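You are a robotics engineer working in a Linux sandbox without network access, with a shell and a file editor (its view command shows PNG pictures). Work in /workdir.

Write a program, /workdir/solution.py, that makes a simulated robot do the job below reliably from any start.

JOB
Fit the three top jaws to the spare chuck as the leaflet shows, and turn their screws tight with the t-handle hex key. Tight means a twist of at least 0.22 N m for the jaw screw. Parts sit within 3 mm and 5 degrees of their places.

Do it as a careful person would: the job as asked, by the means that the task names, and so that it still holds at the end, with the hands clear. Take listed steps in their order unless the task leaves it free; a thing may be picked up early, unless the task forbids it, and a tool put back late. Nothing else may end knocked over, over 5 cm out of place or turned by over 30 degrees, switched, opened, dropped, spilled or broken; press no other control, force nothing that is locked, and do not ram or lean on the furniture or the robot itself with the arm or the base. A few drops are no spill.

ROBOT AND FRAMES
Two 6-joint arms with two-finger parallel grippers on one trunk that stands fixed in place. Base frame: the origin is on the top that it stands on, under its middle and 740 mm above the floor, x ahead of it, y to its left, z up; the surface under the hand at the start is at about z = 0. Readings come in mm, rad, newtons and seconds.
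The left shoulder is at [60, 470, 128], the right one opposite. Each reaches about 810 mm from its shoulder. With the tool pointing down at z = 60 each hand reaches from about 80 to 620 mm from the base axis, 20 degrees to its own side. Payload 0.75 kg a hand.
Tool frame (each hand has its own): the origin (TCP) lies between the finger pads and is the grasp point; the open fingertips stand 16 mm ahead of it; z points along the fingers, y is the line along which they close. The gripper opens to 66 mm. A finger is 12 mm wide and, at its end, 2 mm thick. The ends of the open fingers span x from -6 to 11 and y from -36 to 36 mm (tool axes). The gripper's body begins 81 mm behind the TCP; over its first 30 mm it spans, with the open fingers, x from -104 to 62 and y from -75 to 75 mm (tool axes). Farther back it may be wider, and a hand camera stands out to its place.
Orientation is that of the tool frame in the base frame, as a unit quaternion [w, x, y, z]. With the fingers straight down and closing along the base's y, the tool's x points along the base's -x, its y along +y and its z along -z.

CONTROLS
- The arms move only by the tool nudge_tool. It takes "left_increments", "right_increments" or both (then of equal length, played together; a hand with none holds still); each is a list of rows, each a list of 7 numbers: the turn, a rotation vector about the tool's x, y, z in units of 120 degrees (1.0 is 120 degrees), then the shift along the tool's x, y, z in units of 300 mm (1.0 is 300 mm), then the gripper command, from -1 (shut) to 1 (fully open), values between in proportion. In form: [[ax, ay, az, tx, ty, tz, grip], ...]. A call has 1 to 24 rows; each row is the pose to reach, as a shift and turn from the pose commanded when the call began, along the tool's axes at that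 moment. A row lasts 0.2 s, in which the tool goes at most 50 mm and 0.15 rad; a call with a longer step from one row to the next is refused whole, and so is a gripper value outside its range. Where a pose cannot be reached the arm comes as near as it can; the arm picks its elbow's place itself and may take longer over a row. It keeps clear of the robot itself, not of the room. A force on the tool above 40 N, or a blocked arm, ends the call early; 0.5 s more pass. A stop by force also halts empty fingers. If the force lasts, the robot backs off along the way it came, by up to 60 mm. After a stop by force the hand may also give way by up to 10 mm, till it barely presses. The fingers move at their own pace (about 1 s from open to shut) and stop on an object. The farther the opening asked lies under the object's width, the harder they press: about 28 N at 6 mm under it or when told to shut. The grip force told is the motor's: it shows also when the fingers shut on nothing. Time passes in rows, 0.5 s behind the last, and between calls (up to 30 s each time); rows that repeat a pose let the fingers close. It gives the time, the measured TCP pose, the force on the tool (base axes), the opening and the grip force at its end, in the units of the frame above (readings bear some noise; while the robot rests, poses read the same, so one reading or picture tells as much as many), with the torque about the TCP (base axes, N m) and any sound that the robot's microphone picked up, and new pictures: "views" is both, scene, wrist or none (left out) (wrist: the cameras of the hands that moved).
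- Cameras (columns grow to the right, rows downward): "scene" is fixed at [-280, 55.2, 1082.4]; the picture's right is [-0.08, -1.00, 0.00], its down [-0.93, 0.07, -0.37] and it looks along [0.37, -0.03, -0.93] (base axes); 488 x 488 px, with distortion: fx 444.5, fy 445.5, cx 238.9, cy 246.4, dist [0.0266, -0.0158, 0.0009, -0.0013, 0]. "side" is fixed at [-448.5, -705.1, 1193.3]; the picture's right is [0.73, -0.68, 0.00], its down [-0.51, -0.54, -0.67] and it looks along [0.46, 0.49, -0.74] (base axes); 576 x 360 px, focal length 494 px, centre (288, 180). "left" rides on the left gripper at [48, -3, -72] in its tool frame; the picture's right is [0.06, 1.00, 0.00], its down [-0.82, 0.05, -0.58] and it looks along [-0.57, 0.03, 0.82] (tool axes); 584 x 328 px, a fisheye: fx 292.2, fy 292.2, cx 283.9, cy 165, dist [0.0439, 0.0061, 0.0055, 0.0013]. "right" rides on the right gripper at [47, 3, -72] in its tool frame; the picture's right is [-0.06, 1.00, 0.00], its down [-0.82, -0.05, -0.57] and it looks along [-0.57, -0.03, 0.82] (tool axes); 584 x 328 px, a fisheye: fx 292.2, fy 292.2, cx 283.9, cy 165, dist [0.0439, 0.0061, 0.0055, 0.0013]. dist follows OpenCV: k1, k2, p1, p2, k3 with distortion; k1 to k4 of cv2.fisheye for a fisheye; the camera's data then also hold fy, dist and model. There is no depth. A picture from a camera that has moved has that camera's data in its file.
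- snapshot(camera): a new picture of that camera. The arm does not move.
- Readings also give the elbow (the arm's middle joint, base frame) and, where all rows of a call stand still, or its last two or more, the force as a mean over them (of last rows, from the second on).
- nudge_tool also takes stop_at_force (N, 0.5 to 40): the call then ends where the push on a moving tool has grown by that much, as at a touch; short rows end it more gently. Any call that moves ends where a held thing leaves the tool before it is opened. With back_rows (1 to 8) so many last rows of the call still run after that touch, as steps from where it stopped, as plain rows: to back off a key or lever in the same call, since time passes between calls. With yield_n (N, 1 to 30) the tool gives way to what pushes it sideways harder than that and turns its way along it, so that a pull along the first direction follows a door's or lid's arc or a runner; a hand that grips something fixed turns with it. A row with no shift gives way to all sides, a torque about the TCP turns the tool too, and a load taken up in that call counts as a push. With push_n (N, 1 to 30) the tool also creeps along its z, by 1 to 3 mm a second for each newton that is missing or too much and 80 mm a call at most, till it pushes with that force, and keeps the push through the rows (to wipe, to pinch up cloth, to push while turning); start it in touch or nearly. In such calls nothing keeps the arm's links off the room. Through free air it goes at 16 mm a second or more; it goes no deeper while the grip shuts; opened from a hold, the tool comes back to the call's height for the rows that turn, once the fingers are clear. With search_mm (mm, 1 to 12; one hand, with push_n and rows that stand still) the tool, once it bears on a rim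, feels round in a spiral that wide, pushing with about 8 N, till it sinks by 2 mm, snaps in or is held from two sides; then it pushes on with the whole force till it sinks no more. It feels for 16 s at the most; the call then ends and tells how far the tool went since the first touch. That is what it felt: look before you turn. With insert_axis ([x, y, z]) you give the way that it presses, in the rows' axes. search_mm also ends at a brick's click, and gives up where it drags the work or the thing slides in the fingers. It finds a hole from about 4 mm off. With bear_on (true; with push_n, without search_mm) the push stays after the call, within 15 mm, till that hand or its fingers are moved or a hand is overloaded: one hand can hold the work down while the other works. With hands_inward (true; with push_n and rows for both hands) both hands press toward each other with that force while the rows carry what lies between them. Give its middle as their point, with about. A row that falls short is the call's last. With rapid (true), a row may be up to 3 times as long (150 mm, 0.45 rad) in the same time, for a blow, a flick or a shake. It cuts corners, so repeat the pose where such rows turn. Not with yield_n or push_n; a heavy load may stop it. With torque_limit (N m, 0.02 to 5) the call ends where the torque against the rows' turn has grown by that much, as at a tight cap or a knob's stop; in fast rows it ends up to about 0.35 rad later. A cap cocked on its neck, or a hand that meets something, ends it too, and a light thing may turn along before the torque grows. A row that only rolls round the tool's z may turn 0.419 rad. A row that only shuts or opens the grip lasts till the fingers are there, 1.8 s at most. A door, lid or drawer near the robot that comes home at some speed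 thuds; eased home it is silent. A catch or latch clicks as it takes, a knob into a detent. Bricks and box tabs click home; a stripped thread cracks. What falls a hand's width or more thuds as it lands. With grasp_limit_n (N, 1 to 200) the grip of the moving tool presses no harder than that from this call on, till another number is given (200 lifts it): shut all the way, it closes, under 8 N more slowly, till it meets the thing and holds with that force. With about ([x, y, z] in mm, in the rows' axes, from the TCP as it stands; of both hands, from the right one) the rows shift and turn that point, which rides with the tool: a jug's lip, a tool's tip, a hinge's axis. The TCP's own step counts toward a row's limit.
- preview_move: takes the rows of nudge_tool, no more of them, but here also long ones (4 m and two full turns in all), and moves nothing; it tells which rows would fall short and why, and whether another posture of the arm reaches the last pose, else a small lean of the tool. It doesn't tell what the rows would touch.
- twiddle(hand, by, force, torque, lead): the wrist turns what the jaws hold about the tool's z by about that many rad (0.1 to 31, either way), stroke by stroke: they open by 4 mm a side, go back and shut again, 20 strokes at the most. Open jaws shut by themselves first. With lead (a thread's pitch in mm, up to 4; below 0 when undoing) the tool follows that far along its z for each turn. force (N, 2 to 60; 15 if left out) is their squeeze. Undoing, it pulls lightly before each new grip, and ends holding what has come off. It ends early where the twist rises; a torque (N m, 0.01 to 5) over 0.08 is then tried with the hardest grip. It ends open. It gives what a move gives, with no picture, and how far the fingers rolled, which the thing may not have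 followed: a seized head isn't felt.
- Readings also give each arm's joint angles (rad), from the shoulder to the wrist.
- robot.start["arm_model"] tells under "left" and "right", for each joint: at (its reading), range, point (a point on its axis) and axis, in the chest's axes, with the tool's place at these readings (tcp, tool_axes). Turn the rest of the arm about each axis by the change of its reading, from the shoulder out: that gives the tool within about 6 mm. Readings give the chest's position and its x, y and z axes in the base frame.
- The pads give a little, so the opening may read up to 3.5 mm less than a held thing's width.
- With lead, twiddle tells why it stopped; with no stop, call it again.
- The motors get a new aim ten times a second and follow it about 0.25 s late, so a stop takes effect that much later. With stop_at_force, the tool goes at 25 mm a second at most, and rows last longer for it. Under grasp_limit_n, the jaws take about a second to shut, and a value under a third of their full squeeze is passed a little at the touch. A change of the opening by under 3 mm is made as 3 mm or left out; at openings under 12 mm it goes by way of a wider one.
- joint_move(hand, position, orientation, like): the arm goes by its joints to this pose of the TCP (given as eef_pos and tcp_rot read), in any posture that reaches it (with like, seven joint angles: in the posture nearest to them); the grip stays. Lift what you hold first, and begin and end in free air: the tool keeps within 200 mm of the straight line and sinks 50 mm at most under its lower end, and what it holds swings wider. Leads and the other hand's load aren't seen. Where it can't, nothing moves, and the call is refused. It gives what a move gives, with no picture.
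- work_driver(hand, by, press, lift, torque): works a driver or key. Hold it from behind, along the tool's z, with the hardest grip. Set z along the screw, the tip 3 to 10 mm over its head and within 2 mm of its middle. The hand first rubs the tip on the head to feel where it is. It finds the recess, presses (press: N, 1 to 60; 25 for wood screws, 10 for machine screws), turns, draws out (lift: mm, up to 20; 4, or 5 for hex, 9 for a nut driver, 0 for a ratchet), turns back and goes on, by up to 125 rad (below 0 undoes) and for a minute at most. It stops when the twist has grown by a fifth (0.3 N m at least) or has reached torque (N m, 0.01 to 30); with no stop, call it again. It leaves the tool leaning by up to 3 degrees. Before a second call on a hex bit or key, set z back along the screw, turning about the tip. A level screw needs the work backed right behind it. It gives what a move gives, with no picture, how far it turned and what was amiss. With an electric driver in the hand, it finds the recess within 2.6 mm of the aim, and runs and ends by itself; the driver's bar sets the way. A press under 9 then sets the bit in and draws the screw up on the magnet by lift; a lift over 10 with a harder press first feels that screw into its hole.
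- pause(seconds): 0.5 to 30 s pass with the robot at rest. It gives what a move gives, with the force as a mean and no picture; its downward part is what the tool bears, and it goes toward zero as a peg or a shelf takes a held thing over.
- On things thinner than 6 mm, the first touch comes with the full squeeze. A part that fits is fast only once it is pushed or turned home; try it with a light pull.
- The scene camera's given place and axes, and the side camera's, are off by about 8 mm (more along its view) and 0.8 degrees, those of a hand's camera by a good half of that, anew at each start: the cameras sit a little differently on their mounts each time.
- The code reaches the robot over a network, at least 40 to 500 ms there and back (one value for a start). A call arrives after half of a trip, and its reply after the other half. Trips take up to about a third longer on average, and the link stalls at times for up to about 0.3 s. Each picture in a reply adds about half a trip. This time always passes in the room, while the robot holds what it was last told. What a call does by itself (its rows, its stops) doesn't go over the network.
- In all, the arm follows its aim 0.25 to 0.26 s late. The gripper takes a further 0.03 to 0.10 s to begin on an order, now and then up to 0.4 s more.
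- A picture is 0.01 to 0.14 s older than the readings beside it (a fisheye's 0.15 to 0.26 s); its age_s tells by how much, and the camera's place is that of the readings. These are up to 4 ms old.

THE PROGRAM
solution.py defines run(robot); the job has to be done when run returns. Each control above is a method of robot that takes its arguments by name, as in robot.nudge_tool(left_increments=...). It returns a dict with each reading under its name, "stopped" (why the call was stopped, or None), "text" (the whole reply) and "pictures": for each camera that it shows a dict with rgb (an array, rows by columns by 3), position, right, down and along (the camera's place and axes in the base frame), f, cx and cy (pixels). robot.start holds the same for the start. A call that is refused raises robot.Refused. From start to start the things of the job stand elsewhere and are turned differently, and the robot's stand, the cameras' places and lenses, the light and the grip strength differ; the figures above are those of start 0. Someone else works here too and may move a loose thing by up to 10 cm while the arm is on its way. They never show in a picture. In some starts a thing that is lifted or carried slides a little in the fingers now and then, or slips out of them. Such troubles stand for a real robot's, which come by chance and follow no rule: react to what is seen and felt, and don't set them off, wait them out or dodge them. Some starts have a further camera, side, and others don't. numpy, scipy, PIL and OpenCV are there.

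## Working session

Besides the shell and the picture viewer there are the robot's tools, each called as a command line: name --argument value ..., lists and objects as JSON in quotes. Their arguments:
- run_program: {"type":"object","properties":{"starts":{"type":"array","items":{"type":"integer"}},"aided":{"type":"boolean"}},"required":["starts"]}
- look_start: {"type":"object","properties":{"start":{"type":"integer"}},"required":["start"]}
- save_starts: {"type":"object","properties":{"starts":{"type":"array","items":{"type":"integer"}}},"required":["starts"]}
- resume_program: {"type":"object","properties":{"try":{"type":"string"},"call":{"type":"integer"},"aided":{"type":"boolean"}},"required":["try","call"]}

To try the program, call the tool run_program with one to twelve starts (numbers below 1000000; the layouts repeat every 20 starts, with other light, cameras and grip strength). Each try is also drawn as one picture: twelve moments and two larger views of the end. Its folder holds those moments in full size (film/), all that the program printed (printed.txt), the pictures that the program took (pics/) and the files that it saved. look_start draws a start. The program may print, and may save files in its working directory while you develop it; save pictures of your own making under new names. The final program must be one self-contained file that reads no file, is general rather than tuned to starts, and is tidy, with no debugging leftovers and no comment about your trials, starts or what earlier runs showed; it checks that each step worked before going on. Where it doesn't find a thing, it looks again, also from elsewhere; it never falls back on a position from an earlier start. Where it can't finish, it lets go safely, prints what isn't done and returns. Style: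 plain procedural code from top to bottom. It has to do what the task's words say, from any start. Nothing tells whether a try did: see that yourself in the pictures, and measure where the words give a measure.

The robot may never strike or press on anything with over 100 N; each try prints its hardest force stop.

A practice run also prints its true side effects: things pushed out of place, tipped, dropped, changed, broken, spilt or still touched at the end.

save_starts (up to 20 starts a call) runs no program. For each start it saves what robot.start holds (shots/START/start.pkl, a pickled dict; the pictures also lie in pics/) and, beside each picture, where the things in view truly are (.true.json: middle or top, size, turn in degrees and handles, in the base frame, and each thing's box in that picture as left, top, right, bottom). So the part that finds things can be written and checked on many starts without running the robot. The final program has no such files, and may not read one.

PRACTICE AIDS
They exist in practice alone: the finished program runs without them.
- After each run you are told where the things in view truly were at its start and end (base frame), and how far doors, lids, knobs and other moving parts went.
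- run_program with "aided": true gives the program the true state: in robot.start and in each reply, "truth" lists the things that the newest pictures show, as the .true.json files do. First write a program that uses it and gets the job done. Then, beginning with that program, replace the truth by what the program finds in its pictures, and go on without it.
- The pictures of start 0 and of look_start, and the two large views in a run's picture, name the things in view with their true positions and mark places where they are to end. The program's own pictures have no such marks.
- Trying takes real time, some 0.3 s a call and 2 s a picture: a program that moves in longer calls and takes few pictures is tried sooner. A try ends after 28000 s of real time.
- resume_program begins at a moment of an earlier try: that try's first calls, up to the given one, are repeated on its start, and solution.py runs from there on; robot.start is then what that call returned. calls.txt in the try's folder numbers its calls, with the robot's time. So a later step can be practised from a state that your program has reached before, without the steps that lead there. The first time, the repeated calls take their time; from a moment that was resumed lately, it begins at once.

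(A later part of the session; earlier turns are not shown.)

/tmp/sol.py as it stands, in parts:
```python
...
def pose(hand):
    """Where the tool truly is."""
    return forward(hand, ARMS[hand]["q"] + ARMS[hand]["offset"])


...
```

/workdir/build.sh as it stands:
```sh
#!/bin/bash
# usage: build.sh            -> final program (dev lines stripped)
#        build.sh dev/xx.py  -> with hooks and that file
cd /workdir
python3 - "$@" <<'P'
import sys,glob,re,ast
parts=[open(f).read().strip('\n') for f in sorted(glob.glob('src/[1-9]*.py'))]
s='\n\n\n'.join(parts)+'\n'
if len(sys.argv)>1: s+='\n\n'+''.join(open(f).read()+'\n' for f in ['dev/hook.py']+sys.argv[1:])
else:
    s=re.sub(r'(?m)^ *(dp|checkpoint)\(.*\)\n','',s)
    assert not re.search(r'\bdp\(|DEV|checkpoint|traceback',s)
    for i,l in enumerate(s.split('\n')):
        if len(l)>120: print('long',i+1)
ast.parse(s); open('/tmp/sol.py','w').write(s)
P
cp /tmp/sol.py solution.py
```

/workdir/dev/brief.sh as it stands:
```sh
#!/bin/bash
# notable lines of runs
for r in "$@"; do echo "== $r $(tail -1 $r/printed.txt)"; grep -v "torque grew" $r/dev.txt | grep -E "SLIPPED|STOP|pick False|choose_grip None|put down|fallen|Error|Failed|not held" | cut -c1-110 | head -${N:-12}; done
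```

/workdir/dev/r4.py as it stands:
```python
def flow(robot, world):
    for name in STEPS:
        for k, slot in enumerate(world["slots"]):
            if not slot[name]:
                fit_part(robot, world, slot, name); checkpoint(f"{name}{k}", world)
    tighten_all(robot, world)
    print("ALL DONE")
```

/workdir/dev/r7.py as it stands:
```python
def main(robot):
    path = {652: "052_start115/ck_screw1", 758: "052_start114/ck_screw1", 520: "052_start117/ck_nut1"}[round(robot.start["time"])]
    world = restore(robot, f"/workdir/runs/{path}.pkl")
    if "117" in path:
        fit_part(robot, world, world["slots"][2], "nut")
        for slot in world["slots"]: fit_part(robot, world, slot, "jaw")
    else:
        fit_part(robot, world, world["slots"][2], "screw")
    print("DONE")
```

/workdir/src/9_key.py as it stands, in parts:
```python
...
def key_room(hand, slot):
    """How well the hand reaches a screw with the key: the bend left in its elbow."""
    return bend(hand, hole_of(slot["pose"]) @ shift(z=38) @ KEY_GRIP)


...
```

```bash
cd /workdir && cat runs/053_start115/dev.txt | cut -c1-150; grep -v "fallen? nut 0.[2345]" runs/055_start117/dev.txt | cut -c1-150 | grep -v "jaw at"; sed -i 's/758: /759: /' dev/r7.py; ./build.sh dev/r4.py dev/r7.py
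```

```text
[549 653s] choose_grip ('(43.3,-196.4,6.1 yaw -150.0 lean 0.0)', 20, -150, 15.6)
[561 671s]   close (-0.3,-0.0,-0.1 yaw -0.0 lean 0.0)
[567 678s]   slid [ 0.   0.1 -0.4] 1
[567 678s] pick [(15.3, '(1.2,0.1,38.0 yaw 0.3 lean 158.6)')]
[568 678s] heading 255
[574 687s] jawed 0.76 (154.5,-1.9,76.9 yaw 58.6 lean 0.1)
[574 687s] screw (1.4,0.0,38.3 yaw 0.3 lean 158.9) (-0.9,0.3,47.5 yaw -0.1 lean 0.3)
[577 690s] jawed 0.79 (155.2,-2.4,77.4 yaw 59.3 lean 0.8)
[577 690s] screw (1.4,-0.0,38.3 yaw 0.4 lean 159.0) (0.6,0.2,29.2 yaw -0.1 lean 0.1)
[581 694s] lower from (-0.1,-0.6,22.5 yaw 0.1 lean 0.2)
[582 696s] lower (-0.5,0.7,15.3 yaw -0.0 lean 0.2)
[583 699s] lower (-0.8,0.5,7.6 yaw 0.1 lean 0.2)
[587 703s] jawed 0.74 (154.0,-1.3,77.6 yaw 58.3 lean 0.5)
[587 703s] stands 0.8 (0.2,-0.2,2.7 yaw 0.0 lean 0.3)
[438 521s] choose_grip None
[440 524s] choose_grip ('(165.1,155.3,8.6 yaw -27.0 lean 102.7)', 0, 63, 30)
[452 539s]   close (-0.2,0.5,-0.2 yaw -0.1 lean 0.3)
[458 545s]   slid [ 0.5  0.1 -0.9] 1
[458 545s] pick [(29.4, '(-0.1,10.5,10.8 yaw -91.1 lean 78.1)')]
[463 560s] put down (68.0,254.6,8.3 yaw -60.3 lean 89.9) 12 90.0
[472 574s]    fallen? nut 0.69 (66.6,251.5,9.2 yaw -59.8 lean 102.7)
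[472 574s]    fallen? nut 0.61 (57.9,246.9,17.2 yaw -59.8 lean 180.0)
[472 574s] survey {'nut': [(67, 251, 9, 103)], 'jaw': [(256, 248, 1, 0), (171, 240, 1, 0), (252, 176, -1, 0)]}
[480 576s] choose_grip None
[482 579s] choose_grip ('(66.6,251.5,9.2 yaw -59.8 lean 102.7)', 38, -150, 30)
[494 596s]   close (-0.0,0.1,-0.2 yaw 0.0 lean 0.1)
[500 602s]   slid [-0.3  0.1 -0.1] 0
[500 602s] pick [(29.4, '(0.1,11.0,10.7 yaw -89.9 lean 115.1)')]
[505 616s] put down (263.6,347.9,3.8 yaw -120.0 lean 26.9) -38 0.0
[514 630s] survey {'nut': [(263, 350, -1, 0)], 'jaw': [(253, 250, -1, 0), (252, 176, -1, 0), (171, 240, 1, 0)]}
[523 633s] choose_grip ('(262.9,350.0,-0.8 yaw 58.4 lean 0.0)', 33, 58, 11.5)
[535 648s]   close (-0.0,-0.1,0.2 yaw 0.5 lean 0.0)
[541 654s]   slid [ 0.4 -0.   0.6] 2
[541 654s] pick [(11.2, '(-3.1,-0.1,27.4 yaw -0.2 lean 145.4)')]
[548 669s]   slid [-0.1  0.1 -0.2] 5
[548 669s] corner [23.1  0.4 29.9] (-4.1,0.1,27.5 yaw -0.2 lean 150.3) (158.0,2.0,78.3 yaw 60.7 lean 0.1)
[553 674s]   slid [-0.1  0.  -0.2] 5
[553 674s] corner [-6.1 -1.6  4.2] (-4.1,0.0,27.5 yaw -0.2 lean 150.2) (157.7,1.9,79.0 yaw 60.6 lean 0.3)
[556 676s]   settled [-3.1 -2.7  4.1]
[557 678s]   touch [ 1.6 -2.3  3.6]
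[558 680s]   floor [ 1.1 -1.6 -1.6]
[559 682s]   drawn [ 1.6  0.4 -1.5]
[560 685s]   in [ 1.1  0.5 -1.5]
[561 689s]   home [13.7  0.6  0. ]
[566 699s] pushed [29.4  1.4  0.5]
[569 701s] see_nut 0.57 [29.2 -0.5 -0. ] [74.3 62.5 38.1]
[582 705s] choose_grip ('(171.2,239.9,1.2 yaw -2.5 lean 0.0)', 10, 178, 29.8)
[594 722s]   close (-0.4,0.1,0.4 yaw -0.1 lean 0.0)
[599 727s]   slid [-0.3  0.   0.6] 1
[599 727s] pick [(29.9, '(-0.8,-0.0,23.8 yaw 179.5 lean 169.9)')]
[616 749s] lower from (-0.9,0.2,5.7 yaw 0.2 lean 0.2)
[617 751s] lower (0.1,0.4,0.1 yaw 0.2 lean 0.3)
[619 752s]   slid [-0.   0.   0.1] 0
[619 752s] jaw pressed (-0.1,-0.3,0.0 yaw 0.1 lean 0.3)
[623 756s] jaw sits 0.85 (-0.5,-0.3,0.7 yaw 0.2 lean 0.9)
[632 758s] choose_grip ('(253.2,250.0,-0.9 yaw -28.8 lean 0.0)', 10, 151, 29.8)
[645 778s]   close (-0.4,-0.3,0.4 yaw -0.2 lean 0.0)
[650 784s]   slid [-0.9  0.1 -0.5] 0
[650 784s] pick [(29.9, '(-1.3,-0.1,22.7 yaw 179.8 lean 169.6)')]
[663 800s] lower from (-0.2,0.2,4.9 yaw 0.1 lean 0.2)
[664 802s] lower (0.8,0.2,-0.2 yaw 0.0 lean 0.4)
[666 803s]   slid [ 0.  0. -0.] 1
[666 803s] jaw pressed (0.5,0.3,-0.2 yaw -0.0 lean 0.5)
[670 807s] jaw sits 0.67 (0.3,0.3,-0.0 yaw -0.1 lean 0.4)
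[681 809s] choose_grip ('(251.8,176.1,-1.1 yaw 5.7 lean 0.0)', 10, -174, 29.8)
[693 825s]   close (-0.3,-0.2,0.4 yaw -0.1 lean 0.0)
[698 830s]   slid [0.4 0.1 0.1] 1
[698 830s] pick [(29.9, '(-0.2,-0.0,23.5 yaw -179.7 lean 169.3)')]
[712 846s] lower from (-0.4,-0.4,5.0 yaw -0.2 lean 0.2)
[713 848s] lower (0.2,-1.1,2.9 yaw -0.2 lean 0.3)
[716 851s]   slid [-0.  0.  0.] 0
[716 851s] jaw pressed (0.3,0.3,9.6 yaw 0.1 lean 0.3)
[718 853s] lower from (-0.7,0.2,5.3 yaw -0.1 lean 0.1)
[719 855s] lower (-0.0,0.6,2.7 yaw -0.2 lean 0.1)
[722 857s]   slid [-0.  0. -0.] 0
[722 857s] jaw pressed (2.3,1.8,6.9 yaw -0.1 lean 0.2)
[723 859s] lower from (0.4,0.2,5.8 yaw -0.1 lean 0.1)
[724 861s] lower (0.1,-0.3,3.1 yaw -0.0 lean 0.3)
[727 863s]   slid [ 0.  0. -0.] 0
[727 863s] jaw pressed (-0.7,0.2,9.0 yaw 0.0 lean 0.1)
[730 866s] lower from (0.3,0.2,5.0 yaw -0.1 lean 0.1)
[731 868s] lower (0.3,0.0,2.8 yaw -0.0 lean 0.1)
[734 871s]   slid [-0. -0.  0.] 0
[734 871s] jaw pressed (-0.2,2.0,10.0 yaw -0.4 lean 0.4)
[738 875s] lower from (-1.4,-0.1,5.1 yaw 0.2 lean 0.1)
[739 877s] lower (-1.3,-0.4,2.9 yaw -0.1 lean 0.5)
[742 880s]   slid [-0.  0.  0.] 0
[742 880s] jaw pressed (0.9,-0.1,8.1 yaw 0.1 lean 0.2)
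[743 881s] lower from (-0.1,-0.6,5.5 yaw 0.1 lean 0.1)
[744 883s] lower (-0.6,-0.2,2.6 yaw -0.0 lean 0.2)
[747 885s]   slid [-0.  0. -0.] 1
[747 885s] jaw pressed (1.7,1.5,8.9 yaw 0.1 lean 0.3)
[748 886s] lower from (0.2,-0.5,5.6 yaw 0.3 lean 0.2)
[749 888s] lower (-0.2,0.0,-0.3 yaw -0.2 lean 0.2)
[751 890s]   slid [-0.   0.  -0.1] 1
[751 890s] jaw pressed (0.3,0.2,0.0 yaw -0.1 lean 0.2)
[755 894s] jaw sits 0.68 (0.2,0.3,-0.0 yaw -0.1 lean 0.4)
```

resume_program --try "052_start114" --call 600

```text
start 114: the program ran to its end; ended at 831 s after 67 calls; force stops 0; side effects: none; picture: runs/056_start114/film.png
truly, at the start (base frame, mm): t-nut middle [0.0, 116.0, 9.0], turned 17.0 degrees; top jaw middle [296.0, 223.0, 20.0], turned -19.0 degrees; t-nut middle [-4.0, 181.0, 9.0], turned -18.0 degrees; top jaw middle [271.0, 322.0, 20.0], turned -27.0 degrees; t-nut middle [10.0, 258.0, 9.0], turned 8.0 degrees; top jaw middle [130.0, 335.0, 20.0], turned 8.0 degrees; jaw screw middle [50.0, -145.0, 21.0], turned -90.0 degrees; jaw screw middle [50.0, -190.0, 21.0], turned -90.0 degrees; jaw screw middle [50.0, -235.0, 21.0], turned -90.0 degrees; t-handle hex key middle [180.0, -200.0, 57.0], turned -90.0 degrees; leaflet middle [387.0, -59.0, 133.0], turned -106.0 degrees
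truly, at the end (base frame, mm): top jaw middle [187.0, 4.0, 98.0], turned -60.0 degrees; top jaw middle [107.0, 50.0, 98.0], turned -180.0 degrees; top jaw middle [186.0, 96.0, 98.0], turned 60.0 degrees; jaw screw middle [91.0, 50.0, 95.0], turned -35.0 degrees; jaw screw middle [194.0, 110.0, 95.0], turned -48.0 degrees; jaw screw middle [194.0, -10.0, 95.0], turned -43.0 degrees; leaflet middle [387.0, -59.0, 133.0], turned -106.0 degrees; t-handle hex key middle [180.0, -200.0, 57.0], turned -90.0 degrees
DONE
calls 667 time 831 cpu 2
```

```bash
cd /workdir && cut -c1-150 runs/056_start114/dev.txt
```

```text
[609 760s] choose_grip ('(45.8,-190.3,6.0 yaw -150.0 lean 0.0)', 30, -150, 15.6)
[621 778s]   close (1.0,-0.1,0.4 yaw -0.0 lean 0.0)
[625 783s]   slid [ 0.4  0.1 -0.7] 1
[625 783s] pick [(15.6, '(2.3,-0.1,38.0 yaw 0.3 lean 148.8)')]
[626 783s] heading 255
[632 792s] jawed 0.81 (156.8,48.1,76.9 yaw 60.0 lean 0.4)
[632 792s] screw (2.1,-0.2,37.9 yaw 0.6 lean 148.6) (-0.5,-1.1,46.8 yaw 0.4 lean 0.4)
[636 796s] jawed 0.74 (156.9,48.3,77.3 yaw 60.2 lean 0.4)
[636 796s] screw (1.9,-0.3,37.8 yaw 0.8 lean 148.6) (0.4,0.7,29.6 yaw -0.1 lean 0.3)
[641 801s] lower from (0.5,-0.4,20.1 yaw -0.0 lean 0.3)
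[642 803s] lower (-3.7,0.1,19.5 yaw -0.1 lean 1.1)
[644 805s] heading 255
[650 810s] jawed 0.8 (157.0,47.9,77.5 yaw 60.0 lean 0.2)
[650 810s] screw (3.0,-0.3,37.9 yaw 0.7 lean 145.9) (-0.3,-0.3,48.2 yaw -0.1 lean 2.7)
[654 814s] jawed 0.7 (156.3,48.2,77.6 yaw 59.4 lean 0.4)
[654 814s] screw (2.9,-0.3,37.9 yaw 0.6 lean 145.9) (-0.1,-0.4,30.4 yaw 0.0 lean 0.0)
[661 822s] lower from (-0.6,-0.6,23.8 yaw 0.2 lean 0.3)
[662 824s] lower (0.8,-0.0,13.4 yaw 0.0 lean 0.2)
[663 827s] lower (-0.5,0.0,8.3 yaw -0.1 lean 0.4)
[667 831s] jawed 0.71 (155.9,48.5,77.9 yaw 60.1 lean 0.5)
[667 831s] stands 0.83 (0.1,-0.2,2.2 yaw -0.0 lean 0.4)
```

```bash
cd /workdir && ./build.sh && awk 'length>120{print FILENAME": "FNR": "$0}' src/*.py | grep -v " dp("
```

```text
long 670
long 1028
long 1897
src/5_survey.py: 27:     """Lays the fingers' outline on a view of them half open and on one wide open. Gives the lesser share and the pose."""
src/6_handling.py: 99: # A grip is (cost, a turn that leaves the part looking the same, the tool's pose on the part so turned, its width there).
src/9_key.py: 332:     loose = [("right" if key_room("right", slot) > 40 else "left", slot) for slot in world["slots"] if not slot["tight"]]
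```

```bash
cd /workdir && python3 - <<'E'
def sub(f,a,b):
    s=open(f).read(); assert s.count(a)==1,(f,a,s.count(a)); open(f,'w').write(s.replace(a,b))
sub('src/5_survey.py',"Lays the fingers' outline on a view of them half open and on one wide open. Gives the lesser share and the pose.","Lays the fingers' outline on views of them half open and wide open. Gives the lesser share and the pose.")
sub('src/6_handling.py',"# A grip is (cost, a turn that leaves the part looking the same, the tool's pose on the part so turned, its width there).","# A grip is (cost, a turn that leaves the part looking the same, the tool's pose on the part so turned, the width held).")
sub('src/9_key.py','''    loose = [("right" if key_room("right", slot) > 40 else "left", slot) for slot in world["slots"] if not slot["tight"]]
''','''    loose = [("right" if key_room("right", s) > 40 else "left", s) for s in world["slots"] if not s["tight"]]
''')
E
./build.sh; ./build.sh dev/r4.py; cp -r src src_057
```

```text
(no output)
```

run_program --starts '[124,125,126,127,128,129,130,131,132,133,134,135]'

```text
start 124: the program ran to its end; ended at 1613 s after 1089 calls; force stops 0; side effects: none; picture: runs/057_start124/film.png
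truly, at the start (base frame, mm): t-nut middle [127.0, 248.0, 9.0], turned -18.0 degrees; top jaw middle [243.0, 125.0, 20.0], turned -21.0 degrees; t-nut middle [11.0, 133.0, 9.0], turned -11.0 degrees; top jaw middle [208.0, 254.0, 20.0], turned -4.0 degrees; t-nut middle [13.0, 191.0, 9.0], turned -14.0 degrees; top jaw middle [211.0, 198.0, 20.0], turned 13.0 degrees; jaw screw middle [50.0, -195.0, 21.0], turned -90.0 degrees; jaw screw middle [50.0, -240.0, 21.0], turned -90.0 degrees; jaw screw middle [50.0, -285.0, 21.0], turned -90.0 degrees; leaflet middle [441.0, -109.0, 133.0], turned -95.0 degrees; t-handle hex key middle [180.0, -250.0, 57.0], turned -90.0 degrees
truly, at the end (base frame, mm): t-nut middle [91.0, 0.0, 72.0], turned 179.0 degrees; top jaw middle [187.0, 47.0, 98.0], turned 60.0 degrees; t-nut middle [195.0, 61.0, 72.0], turned 58.0 degrees; top jaw middle [187.0, -46.0, 98.0], turned -60.0 degrees; t-nut middle [195.0, -60.0, 72.0], turned 119.0 degrees; top jaw middle [106.0, 0.0, 98.0], turned 180.0 degrees; jaw screw middle [195.0, -60.0, 91.0], turned -18.0 degrees; jaw screw middle [91.0, 0.0, 91.0], turned 5.0 degrees; jaw screw middle [195.0, 61.0, 91.0], turned 25.0 degrees; t-handle hex key middle [180.0, -250.0, 57.0], turned -90.0 degrees; leaflet middle [441.0, -109.0, 133.0], turned -95.0 degrees
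All three jaws are fitted and tight, and the key is back in its holder.
calls 1089 time 1613 cpu 53

start 125: the program ran to its end; ended at 1976 s after 1328 calls; force stops 0; side effects: none; picture: runs/057_start125/film.png
truly, at the start (base frame, mm): t-nut middle [85.0, 201.0, 9.0], turned 8.0 degrees; top jaw middle [178.0, 188.0, 20.0], turned 0.0 degrees; t-nut middle [61.0, 160.0, 9.0], turned -19.0 degrees; top jaw middle [159.0, 254.0, 20.0], turned -6.0 degrees; t-nut middle [-2.0, 218.0, 9.0], turned -21.0 degrees; top jaw middle [135.0, 339.0, 20.0], turned -22.0 degrees; jaw screw middle [50.0, -195.0, 21.0], turned -90.0 degrees; jaw screw middle [50.0, -240.0, 21.0], turned -90.0 degrees; jaw screw middle [50.0, -285.0, 21.0], turned -90.0 degrees; leaflet middle [380.0, 64.0, 133.0], turned -81.0 degrees; t-handle hex key middle [180.0, -250.0, 57.0], turned -90.0 degrees
truly, at the end (base frame, mm): t-nut middle [195.0, -60.0, 73.0], turned -62.0 degrees; top jaw middle [187.0, -46.0, 98.0], turned -61.0 degrees; t-nut middle [195.0, 60.0, 72.0], turned 58.0 degrees; top jaw middle [106.0, 0.0, 98.0], turned 180.0 degrees; t-nut middle [91.0, 0.0, 72.0], turned 179.0 degrees; top jaw middle [187.0, 46.0, 98.0], turned 59.0 degrees; jaw screw middle [195.0, 60.0, 91.0], turned -18.0 degrees; jaw screw middle [91.0, 0.0, 91.0], turned -14.0 degrees; jaw screw middle [195.0, -60.0, 91.0], turned -91.0 degrees; t-handle hex key middle [180.0, -251.0, 57.0], turned -90.0 degrees; leaflet middle [380.0, 64.0, 133.0], turned -81.0 degrees
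All three jaws are fitted and tight, and the key is back in its holder.
calls 1328 time 1976 cpu 62

start 126: the program ran to its end; ended at 1758 s after 1314 calls; force stops 0; side effects: none; picture: runs/057_start126/film.png
truly, at the start (base frame, mm): t-nut middle [101.0, 152.0, 9.0], turned -14.0 degrees; top jaw middle [222.0, 207.0, 20.0], turned 5.0 degrees; t-nut middle [6.0, 123.0, 9.0], turned 33.0 degrees; top jaw middle [104.0, 213.0, 20.0], turned -3.0 degrees; t-nut middle [32.0, 288.0, 9.0], turned 29.0 degrees; top jaw middle [150.0, 297.0, 20.0], turned 31.0 degrees; jaw screw middle [50.0, -195.0, 21.0], turned -90.0 degrees; jaw screw middle [50.0, -240.0, 21.0], turned -90.0 degrees; jaw screw middle [50.0, -285.0, 21.0], turned -90.0 degrees; leaflet middle [393.0, -113.0, 133.0], turned -91.0 degrees; t-handle hex key middle [180.0, -250.0, 57.0], turned -90.0 degrees
truly, at the end (base frame, mm): t-nut middle [195.0, 60.0, 72.0], turned -122.0 degrees; top jaw middle [106.0, 0.0, 98.0], turned 179.0 degrees; t-nut middle [195.0, -60.0, 72.0], turned 118.0 degrees; top jaw middle [187.0, 47.0, 98.0], turned 60.0 degrees; t-nut middle [91.0, 0.0, 72.0], turned 178.0 degrees; top jaw middle [187.0, -46.0, 98.0], turned -61.0 degrees; jaw screw middle [91.0, 0.0, 91.0], turned -11.0 degrees; jaw screw middle [195.0, -60.0, 91.0], turned 4.0 degrees; jaw screw middle [195.0, 60.0, 91.0], turned 36.0 degrees; t-handle hex key middle [180.0, -249.0, 57.0], turned -90.0 degrees; leaflet middle [393.0, -113.0, 133.0], turned -91.0 degrees
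All three jaws are fitted and tight, and the key is back in its holder.
calls 1314 time 1758 cpu 66

start 127: the program ran to its end; ended at 1625 s after 1105 calls; force stops 0; side effects: none; picture: runs/057_start127/film.png
truly, at the start (base frame, mm): t-nut middle [52.0, 157.0, 9.0], turned -2.0 degrees; top jaw middle [286.0, 191.0, 20.0], turned -22.0 degrees; t-nut middle [176.0, 180.0, 9.0], turned 21.0 degrees; top jaw middle [269.0, 258.0, 20.0], turned -15.0 degrees; t-nut middle [79.0, 340.0, 9.0], turned -22.0 degrees; top jaw middle [131.0, 262.0, 20.0], turned 32.0 degrees; jaw screw middle [50.0, -195.0, 21.0], turned -90.0 degrees; jaw screw middle [50.0, -240.0, 21.0], turned -90.0 degrees; jaw screw middle [50.0, -285.0, 21.0], turned -90.0 degrees; t-handle hex key middle [180.0, -250.0, 57.0], turned -90.0 degrees; leaflet middle [456.0, -94.0, 133.0], turned -90.0 degrees
truly, at the end (base frame, mm): t-nut middle [90.0, 0.0, 72.0], turned 178.0 degrees; top jaw middle [187.0, -47.0, 98.0], turned -60.0 degrees; t-nut middle [195.0, -60.0, 72.0], turned 118.0 degrees; top jaw middle [187.0, 47.0, 98.0], turned 59.0 degrees; t-nut middle [195.0, 61.0, 72.0], turned -122.0 degrees; top jaw middle [106.0, 0.0, 98.0], turned 180.0 degrees; jaw screw middle [195.0, 61.0, 91.0], turned -20.0 degrees; jaw screw middle [195.0, -60.0, 91.0], turned -22.0 degrees; jaw screw middle [90.0, 0.0, 91.0], turned -14.0 degrees; t-handle hex key middle [181.0, -250.0, 57.0], turned -90.0 degrees; leaflet middle [456.0, -94.0, 133.0], turned -90.0 degrees
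All three jaws are fitted and tight, and the key is back in its holder.
calls 1105 time 1625 cpu 54

start 128: the program ran to its end; ended at 2021 s after 1279 calls; force stops 0; side effects: none; picture: runs/057_start128/film.png
truly, at the start (base frame, mm): t-nut middle [15.0, 172.0, 9.0], turned 12.0 degrees; top jaw middle [185.0, 137.0, 20.0], turned 33.0 degrees; t-nut middle [4.0, 232.0, 9.0], turned -18.0 degrees; top jaw middle [177.0, 238.0, 20.0], turned -30.0 degrees; t-nut middle [55.0, 306.0, 9.0], turned -3.0 degrees; top jaw middle [248.0, 365.0, 20.0], turned -26.0 degrees; jaw screw middle [50.0, -195.0, 21.0], turned -90.0 degrees; jaw screw middle [50.0, -240.0, 21.0], turned -90.0 degrees; jaw screw middle [50.0, -285.0, 21.0], turned -90.0 degrees; t-handle hex key middle [180.0, -250.0, 57.0], turned -90.0 degrees
truly, at the end (base frame, mm): t-nut middle [195.0, -60.0, 72.0], turned 119.0 degrees; top jaw middle [187.0, 47.0, 98.0], turned 60.0 degrees; t-nut middle [91.0, 0.0, 72.0], turned 178.0 degrees; top jaw middle [186.0, -47.0, 98.0], turned -61.0 degrees; t-nut middle [195.0, 60.0, 72.0], turned 58.0 degrees; top jaw middle [106.0, 0.0, 98.0], turned 179.0 degrees; jaw screw middle [195.0, -60.0, 91.0], turned -19.0 degrees; jaw screw middle [195.0, 60.0, 91.0], turned -4.0 degrees; jaw screw middle [91.0, 0.0, 91.0], turned -99.0 degrees; t-handle hex key middle [182.0, -252.0, 57.0], turned -90.0 degrees; leaflet middle [411.0, 35.0, 133.0], turned -82.0 degrees
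All three jaws are fitted and tight, and the key is back in its holder.
calls 1279 time 2021 cpu 64

start 129: the program ran to its end; ended at 1775 s after 1264 calls; force stops 0; side effects: none; picture: runs/057_start129/film.png
truly, at the start (base frame, mm): t-nut middle [21.0, 179.0, 9.0], turned -20.0 degrees; top jaw middle [159.0, 120.0, 20.0], turned 35.0 degrees; t-nut middle [6.0, 247.0, 9.0], turned 11.0 degrees; top jaw middle [169.0, 227.0, 20.0], turned 29.0 degrees; t-nut middle [7.0, 314.0, 9.0], turned -4.0 degrees; top jaw middle [157.0, 342.0, 20.0], turned 14.0 degrees; jaw screw middle [50.0, -195.0, 21.0], turned -90.0 degrees; jaw screw middle [50.0, -240.0, 21.0], turned -90.0 degrees; jaw screw middle [50.0, -285.0, 21.0], turned -90.0 degrees; t-handle hex key middle [180.0, -250.0, 57.0], turned -90.0 degrees; leaflet middle [399.0, 44.0, 133.0], turned -99.0 degrees
truly, at the end (base frame, mm): t-nut middle [90.0, 0.0, 72.0], turned -1.0 degrees; top jaw middle [187.0, -46.0, 98.0], turned -60.0 degrees; t-nut middle [195.0, -60.0, 72.0], turned -62.0 degrees; top jaw middle [106.0, 0.0, 98.0], turned 178.0 degrees; t-nut middle [195.0, 60.0, 72.0], turned 58.0 degrees; top jaw middle [187.0, 46.0, 98.0], turned 60.0 degrees; jaw screw middle [195.0, 60.0, 91.0], turned 5.0 degrees; jaw screw middle [90.0, 0.0, 91.0], turned -16.0 degrees; jaw screw middle [195.0, -60.0, 91.0], turned -19.0 degrees; t-handle hex key middle [180.0, -249.0, 57.0], turned -90.0 degrees; leaflet middle [399.0, 44.0, 133.0], turned -99.0 degrees
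All three jaws are fitted and tight, and the key is back in its holder.
calls 1264 time 1775 cpu 61

start 130: the program ran to its end; ended at 1656 s after 1180 calls; force stops 0; side effects: none; picture: runs/057_start130/film.png
truly, at the start (base frame, mm): t-nut middle [112.0, 117.0, 9.0], turned -39.0 degrees; top jaw middle [155.0, 188.0, 20.0], turned 21.0 degrees; t-nut middle [27.0, 243.0, 9.0], turned 2.0 degrees; top jaw middle [286.0, 254.0, 20.0], turned 3.0 degrees; t-nut middle [72.0, 297.0, 9.0], turned 6.0 degrees; top jaw middle [215.0, 321.0, 20.0], turned 32.0 degrees; jaw screw middle [50.0, -195.0, 21.0], turned -90.0 degrees; jaw screw middle [50.0, -240.0, 21.0], turned -90.0 degrees; jaw screw middle [50.0, -285.0, 21.0], turned -90.0 degrees; leaflet middle [412.0, -117.0, 133.0], turned -78.0 degrees; t-handle hex key middle [180.0, -250.0, 57.0], turned -90.0 degrees
truly, at the end (base frame, mm): t-nut middle [195.0, 60.0, 72.0], turned 58.0 degrees; top jaw middle [187.0, 47.0, 98.0], turned 59.0 degrees; t-nut middle [90.0, 0.0, 72.0], turned 179.0 degrees; top jaw middle [106.0, 0.0, 98.0], turned 180.0 degrees; t-nut middle [195.0, -60.0, 72.0], turned -61.0 degrees; top jaw middle [187.0, -47.0, 98.0], turned -61.0 degrees; jaw screw middle [195.0, 60.0, 91.0], turned -5.0 degrees; jaw screw middle [90.0, 0.0, 91.0], turned 7.0 degrees; jaw screw middle [195.0, -60.0, 91.0], turned -20.0 degrees; t-handle hex key middle [180.0, -250.0, 57.0], turned -90.0 degrees; leaflet middle [412.0, -117.0, 133.0], turned -78.0 degrees
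All three jaws are fitted and tight, and the key is back in its holder.
calls 1180 time 1656 cpu 59

start 131: the program ran to its end; ended at 1577 s after 1024 calls; force stops 0; side effects: none; picture: runs/057_start131/film.png
truly, at the start (base frame, mm): t-nut middle [32.0, 86.0, 9.0], turned 23.0 degrees; top jaw middle [239.0, 88.0, 20.0], turned 7.0 degrees; t-nut middle [135.0, 244.0, 9.0], turned -15.0 degrees; top jaw middle [176.0, 154.0, 20.0], turned 26.0 degrees; t-nut middle [-5.0, 285.0, 9.0], turned -33.0 degrees; top jaw middle [139.0, 325.0, 20.0], turned -29.0 degrees; jaw screw middle [50.0, -245.0, 21.0], turned -90.0 degrees; jaw screw middle [50.0, -290.0, 21.0], turned -90.0 degrees; jaw screw middle [50.0, -335.0, 21.0], turned -90.0 degrees; leaflet middle [451.0, 41.0, 133.0], turned -102.0 degrees; t-handle hex key middle [180.0, -300.0, 57.0], turned -90.0 degrees
truly, at the end (base frame, mm): t-nut middle [195.0, 11.0, 72.0], turned -122.0 degrees; top jaw middle [187.0, -96.0, 98.0], turned -61.0 degrees; t-nut middle [195.0, -110.0, 72.0], turned -62.0 degrees; top jaw middle [106.0, -50.0, 98.0], turned 179.0 degrees; t-nut middle [90.0, -50.0, 72.0], turned -2.0 degrees; top jaw middle [187.0, -3.0, 98.0], turned 60.0 degrees; jaw screw middle [90.0, -50.0, 91.0], turned -7.0 degrees; jaw screw middle [195.0, -110.0, 91.0], turned -19.0 degrees; jaw screw middle [195.0, 11.0, 91.0], turned -155.0 degrees; t-handle hex key middle [181.0, -300.0, 57.0], turned -90.0 degrees; leaflet middle [451.0, 41.0, 133.0], turned -102.0 degrees
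All three jaws are fitted and tight, and the key is back in its holder.
calls 1024 time 1577 cpu 58

start 132: the program ran to its end; ended at 2121 s after 1342 calls; force stops 0; side effects: none; picture: runs/057_start132/film.png
truly, at the start (base frame, mm): t-nut middle [14.0, 138.0, 9.0], turned 16.0 degrees; top jaw middle [260.0, 124.0, 20.0], turned 4.0 degrees; t-nut middle [140.0, 209.0, 9.0], turned -13.0 degrees; top jaw middle [133.0, 147.0, 20.0], turned 5.0 degrees; t-nut middle [98.0, 344.0, 9.0], turned -1.0 degrees; top jaw middle [224.0, 278.0, 20.0], turned -44.0 degrees; jaw screw middle [50.0, -195.0, 21.0], turned -90.0 degrees; jaw screw middle [50.0, -240.0, 21.0], turned -90.0 degrees; jaw screw middle [50.0, -285.0, 21.0], turned -90.0 degrees; leaflet middle [463.0, 102.0, 133.0], turned -79.0 degrees; t-handle hex key middle [180.0, -250.0, 57.0], turned -90.0 degrees
truly, at the end (base frame, mm): top jaw middle [187.0, -46.0, 98.0], turned -60.0 degrees; t-nut middle [195.0, -60.0, 72.0], turned -62.0 degrees; top jaw middle [106.0, -1.0, 98.0], turned 179.0 degrees; t-nut middle [195.0, 59.0, 72.0], turned 60.0 degrees; top jaw middle [187.0, 47.0, 98.0], turned 59.0 degrees; jaw screw middle [195.0, -60.0, 91.0], turned -15.0 degrees; jaw screw middle [195.0, 59.0, 91.0], turned -15.0 degrees; jaw screw middle [90.0, 0.0, 91.0], turned -20.0 degrees; t-handle hex key middle [181.0, -249.0, 57.0], turned -90.0 degrees; leaflet middle [463.0, 102.0, 133.0], turned -79.0 degrees
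All three jaws are fitted and tight, and the key is back in its holder.
calls 1342 time 2120 cpu 78

start 133: the program ran to its end; ended at 2111 s after 1275 calls; force stops 0; side effects: none; picture: runs/057_start133/film.png
truly, at the start (base frame, mm): t-nut middle [11.0, 183.0, 9.0], turned -21.0 degrees; top jaw middle [221.0, 127.0, 20.0], turned 9.0 degrees; t-nut middle [34.0, 263.0, 9.0], turned 20.0 degrees; top jaw middle [141.0, 221.0, 20.0], turned -35.0 degrees; t-nut middle [73.0, 338.0, 9.0], turned -9.0 degrees; top jaw middle [152.0, 335.0, 20.0], turned -34.0 degrees; jaw screw middle [50.0, -195.0, 21.0], turned -90.0 degrees; jaw screw middle [50.0, -240.0, 21.0], turned -90.0 degrees; jaw screw middle [50.0, -285.0, 21.0], turned -90.0 degrees; t-handle hex key middle [180.0, -250.0, 57.0], turned -90.0 degrees; leaflet middle [447.0, -61.0, 133.0], turned -91.0 degrees
truly, at the end (base frame, mm): t-nut middle [90.0, 0.0, 72.0], turned 178.0 degrees; top jaw middle [187.0, 47.0, 98.0], turned 60.0 degrees; t-nut middle [195.0, -60.0, 73.0], turned -62.0 degrees; top jaw middle [106.0, 0.0, 98.0], turned 179.0 degrees; t-nut middle [195.0, 60.0, 72.0], turned 58.0 degrees; top jaw middle [187.0, -46.0, 98.0], turned -60.0 degrees; jaw screw middle [90.0, 0.0, 91.0], turned -41.0 degrees; jaw screw middle [195.0, -60.0, 91.0], turned -76.0 degrees; jaw screw middle [195.0, 60.0, 91.0], turned 24.0 degrees; t-handle hex key middle [179.0, -250.0, 57.0], turned -90.0 degrees; leaflet middle [447.0, -61.0, 133.0], turned -91.0 degrees
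All three jaws are fitted and tight, and the key is back in its holder.
calls 1275 time 2110 cpu 67

start 134: the program ran to its end; ended at 1923 s after 1196 calls; force stops 0; side effects: none; picture: runs/057_start134/film.png
truly, at the start (base frame, mm): t-nut middle [0.0, 116.0, 9.0], turned 17.0 degrees; top jaw middle [296.0, 223.0, 20.0], turned -19.0 degrees; t-nut middle [-4.0, 181.0, 9.0], turned -18.0 degrees; top jaw middle [271.0, 322.0, 20.0], turned -27.0 degrees; t-nut middle [10.0, 258.0, 9.0], turned 8.0 degrees; top jaw middle [130.0, 335.0, 20.0], turned 8.0 degrees; jaw screw middle [50.0, -145.0, 21.0], turned -90.0 degrees; jaw screw middle [50.0, -190.0, 21.0], turned -90.0 degrees; jaw screw middle [50.0, -235.0, 21.0], turned -90.0 degrees; t-handle hex key middle [180.0, -200.0, 57.0], turned -90.0 degrees; leaflet middle [387.0, -59.0, 133.0], turned -106.0 degrees
truly, at the end (base frame, mm): t-nut middle [195.0, 110.0, 72.0], turned -120.0 degrees; top jaw middle [187.0, 4.0, 98.0], turned -61.0 degrees; t-nut middle [195.0, -10.0, 72.0], turned -62.0 degrees; top jaw middle [106.0, 50.0, 98.0], turned 180.0 degrees; t-nut middle [91.0, 50.0, 72.0], turned -2.0 degrees; top jaw middle [187.0, 97.0, 98.0], turned 60.0 degrees; jaw screw middle [91.0, 50.0, 91.0], turned -10.0 degrees; jaw screw middle [195.0, -10.0, 91.0], turned -30.0 degrees; jaw screw middle [195.0, 110.0, 91.0], turned -18.0 degrees; t-handle hex key middle [180.0, -200.0, 57.0], turned -90.0 degrees; leaflet middle [387.0, -59.0, 133.0], turned -106.0 degrees
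All three jaws are fitted and tight, and the key is back in its holder.
calls 1196 time 1923 cpu 68

start 135: the program ran to its end; ended at 1698 s after 1109 calls; force stops 0; side effects: none; picture: runs/057_start135/film.png
truly, at the start (base frame, mm): t-nut middle [5.0, 179.0, 9.0], turned -26.0 degrees; top jaw middle [126.0, 142.0, 20.0], turned -1.0 degrees; t-nut middle [57.0, 140.0, 9.0], turned 2.0 degrees; top jaw middle [212.0, 164.0, 20.0], turned 8.0 degrees; t-nut middle [31.0, 259.0, 9.0], turned 40.0 degrees; top jaw middle [196.0, 265.0, 20.0], turned -39.0 degrees; jaw screw middle [50.0, -195.0, 21.0], turned -90.0 degrees; jaw screw middle [50.0, -240.0, 21.0], turned -90.0 degrees; jaw screw middle [50.0, -285.0, 21.0], turned -90.0 degrees; leaflet middle [425.0, 104.0, 133.0], turned -75.0 degrees; t-handle hex key middle [180.0, -250.0, 57.0], turned -90.0 degrees
truly, at the end (base frame, mm): t-nut middle [195.0, -60.0, 72.0], turned -62.0 degrees; top jaw middle [187.0, -47.0, 98.0], turned -60.0 degrees; t-nut middle [194.0, 60.0, 72.0], turned 59.0 degrees; top jaw middle [187.0, 47.0, 98.0], turned 59.0 degrees; t-nut middle [91.0, 0.0, 72.0], turned 178.0 degrees; top jaw middle [106.0, 0.0, 98.0], turned 179.0 degrees; jaw screw middle [91.0, 0.0, 91.0], turned -10.0 degrees; jaw screw middle [194.0, 60.0, 91.0], turned -10.0 degrees; jaw screw middle [195.0, -60.0, 91.0], turned -19.0 degrees; t-handle hex key middle [182.0, -249.0, 57.0], turned -90.0 degrees; leaflet middle [425.0, 104.0, 133.0], turned -75.0 degrees
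All three jaws are fitted and tight, and the key is back in its holder.
calls 1109 time 1698 cpu 53
```

```bash
cd /workdir && N=8 dev/brief.sh runs/057_* | grep -v "fallen? .* 0.[2345]" | cut -c1-130; for r in runs/057_*; do echo -n "${r#runs/}: twist "; grep "twists" $r/dev.txt | sed 's/.*twists \[//; s/\].*//' | awk -F', ' '{m=0; for(i=1;i<=NF;i++) if($i>m) m=$i; printf "%s ", m}'; echo -n " strokes $(grep -c sighted $r/dev.txt) reseat $(grep -c reseated $r/dev.txt) jawtries "; awk '/checkpoint nut2/{f=1} f&&/lower from/{n++} /checkpoint (jaw|screw)/{printf "%d ", n; n=0} /checkpoint screw2/{f=0}' $r/dev.txt; echo; done
```

```text
== runs/057_start124 calls 1089 time 1613 cpu 53
== runs/057_start125 calls 1328 time 1976 cpu 62
[380 522s] choose_grip None
[403 563s] put down (139.8,229.7,0.3 yaw 60.1 lean 0.5) -12 0.0
[544 753s] put down (139.6,229.7,0.6 yaw 59.5 lean 1.0) 12 0.0
== runs/057_start126 calls 1314 time 1758 cpu 66
== runs/057_start127 calls 1105 time 1625 cpu 54
== runs/057_start128 calls 1279 time 2021 cpu 64
[212 322s] choose_grip None
[238 372s] put down (79.9,229.9,0.1 yaw 0.2 lean 0.6) 0 0.0
[331 509s] pick False
[487 715s] pick False
== runs/057_start129 calls 1264 time 1775 cpu 61
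[320 421s] choose_grip None
[342 454s] put down (179.8,209.7,0.4 yaw 59.8 lean 0.7) 32 0.0
[456 578s] choose_grip None
[481 627s] put down (159.8,230.0,0.4 yaw 179.8 lean 0.7) -24 0.0
== runs/057_start130 calls 1180 time 1656 cpu 59
== runs/057_start131 calls 1024 time 1577 cpu 58
== runs/057_start132 calls 1342 time 2120 cpu 78
[225 355s] choose_grip None
[249 399s] put down (60.3,250.1,0.7 yaw -179.7 lean 2.3) -26 0.0
[274 433s] pick False
[367 565s]   STOP nudge_tool stopped in row 8 (left hand): the held thing left the tool; the commanded pose is
[367 565s] SLIPPED (220.5,276.6,129.1 yaw 136.6 lean 170.5)
[374 574s]    fallen? jaw 0.82 (212.5,188.7,16.4 yaw -83.5 lean 90.0)
== runs/057_start133 calls 1275 time 2110 cpu 67
[197 317s] choose_grip None
[221 371s] put down (279.8,290.1,0.3 yaw 30.1 lean 1.0) -24 0.0
== runs/057_start134 calls 1196 time 1923 cpu 68
[374 569s] choose_grip None
[404 612s] put down (160.0,270.3,0.2 yaw -30.0 lean 0.6) -12 0.0
== runs/057_start135 calls 1109 time 1698 cpu 53
[96 148s] pick False
057_start124: twist 0.47 0.51 0.52 0.65  strokes 17 reseat 2 jawtries 1 1 5 1 1 1 
057_start125: twist 0.47 0.47 0.47 0.62  strokes 16 reseat 1 jawtries 4 3 15 1 1 1 
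057_start126: twist 0.53 0.48 0.51 0.59  strokes 21 reseat 6 jawtries 1 5 3 1 1 4 
057_start127: twist 0.5 0.53 0.51 0.61  strokes 16 reseat 0 jawtries 1 1 1 2 1 1 
057_start128: twist 0.48 0.5 0.49 0.58  strokes 17 reseat 2 jawtries 2 2 1 1 1 1 
057_start129: twist 0.56 0.55 0.58 0.68  strokes 16 reseat 1 jawtries 3 7 3 1 2 1 
057_start130: twist 0.55 0.53 0.53 0.67  strokes 20 reseat 2 jawtries 1 1 1 1 1 1 
057_start131: twist 0.51 0.48 0.47  strokes 15 reseat 0 jawtries 1 2 1 1 1 3 
057_start132: twist 0.5 0.57 0.51 0.66  strokes 18 reseat 4 jawtries 1 1 2 1 2 1 
057_start133: twist 0.39 0.57 0.55 0.58  strokes 21 reseat 3 jawtries 1 1 1 1 2 2 
057_start134: twist 0.52 0.56 0.49 0.65  strokes 19 reseat 0 jawtries 1 1 1 1 1 1 
057_start135: twist 0.52 0.51 0.51 0.59  strokes 15 reseat 0 jawtries 1 1 1 1 2 1 
```

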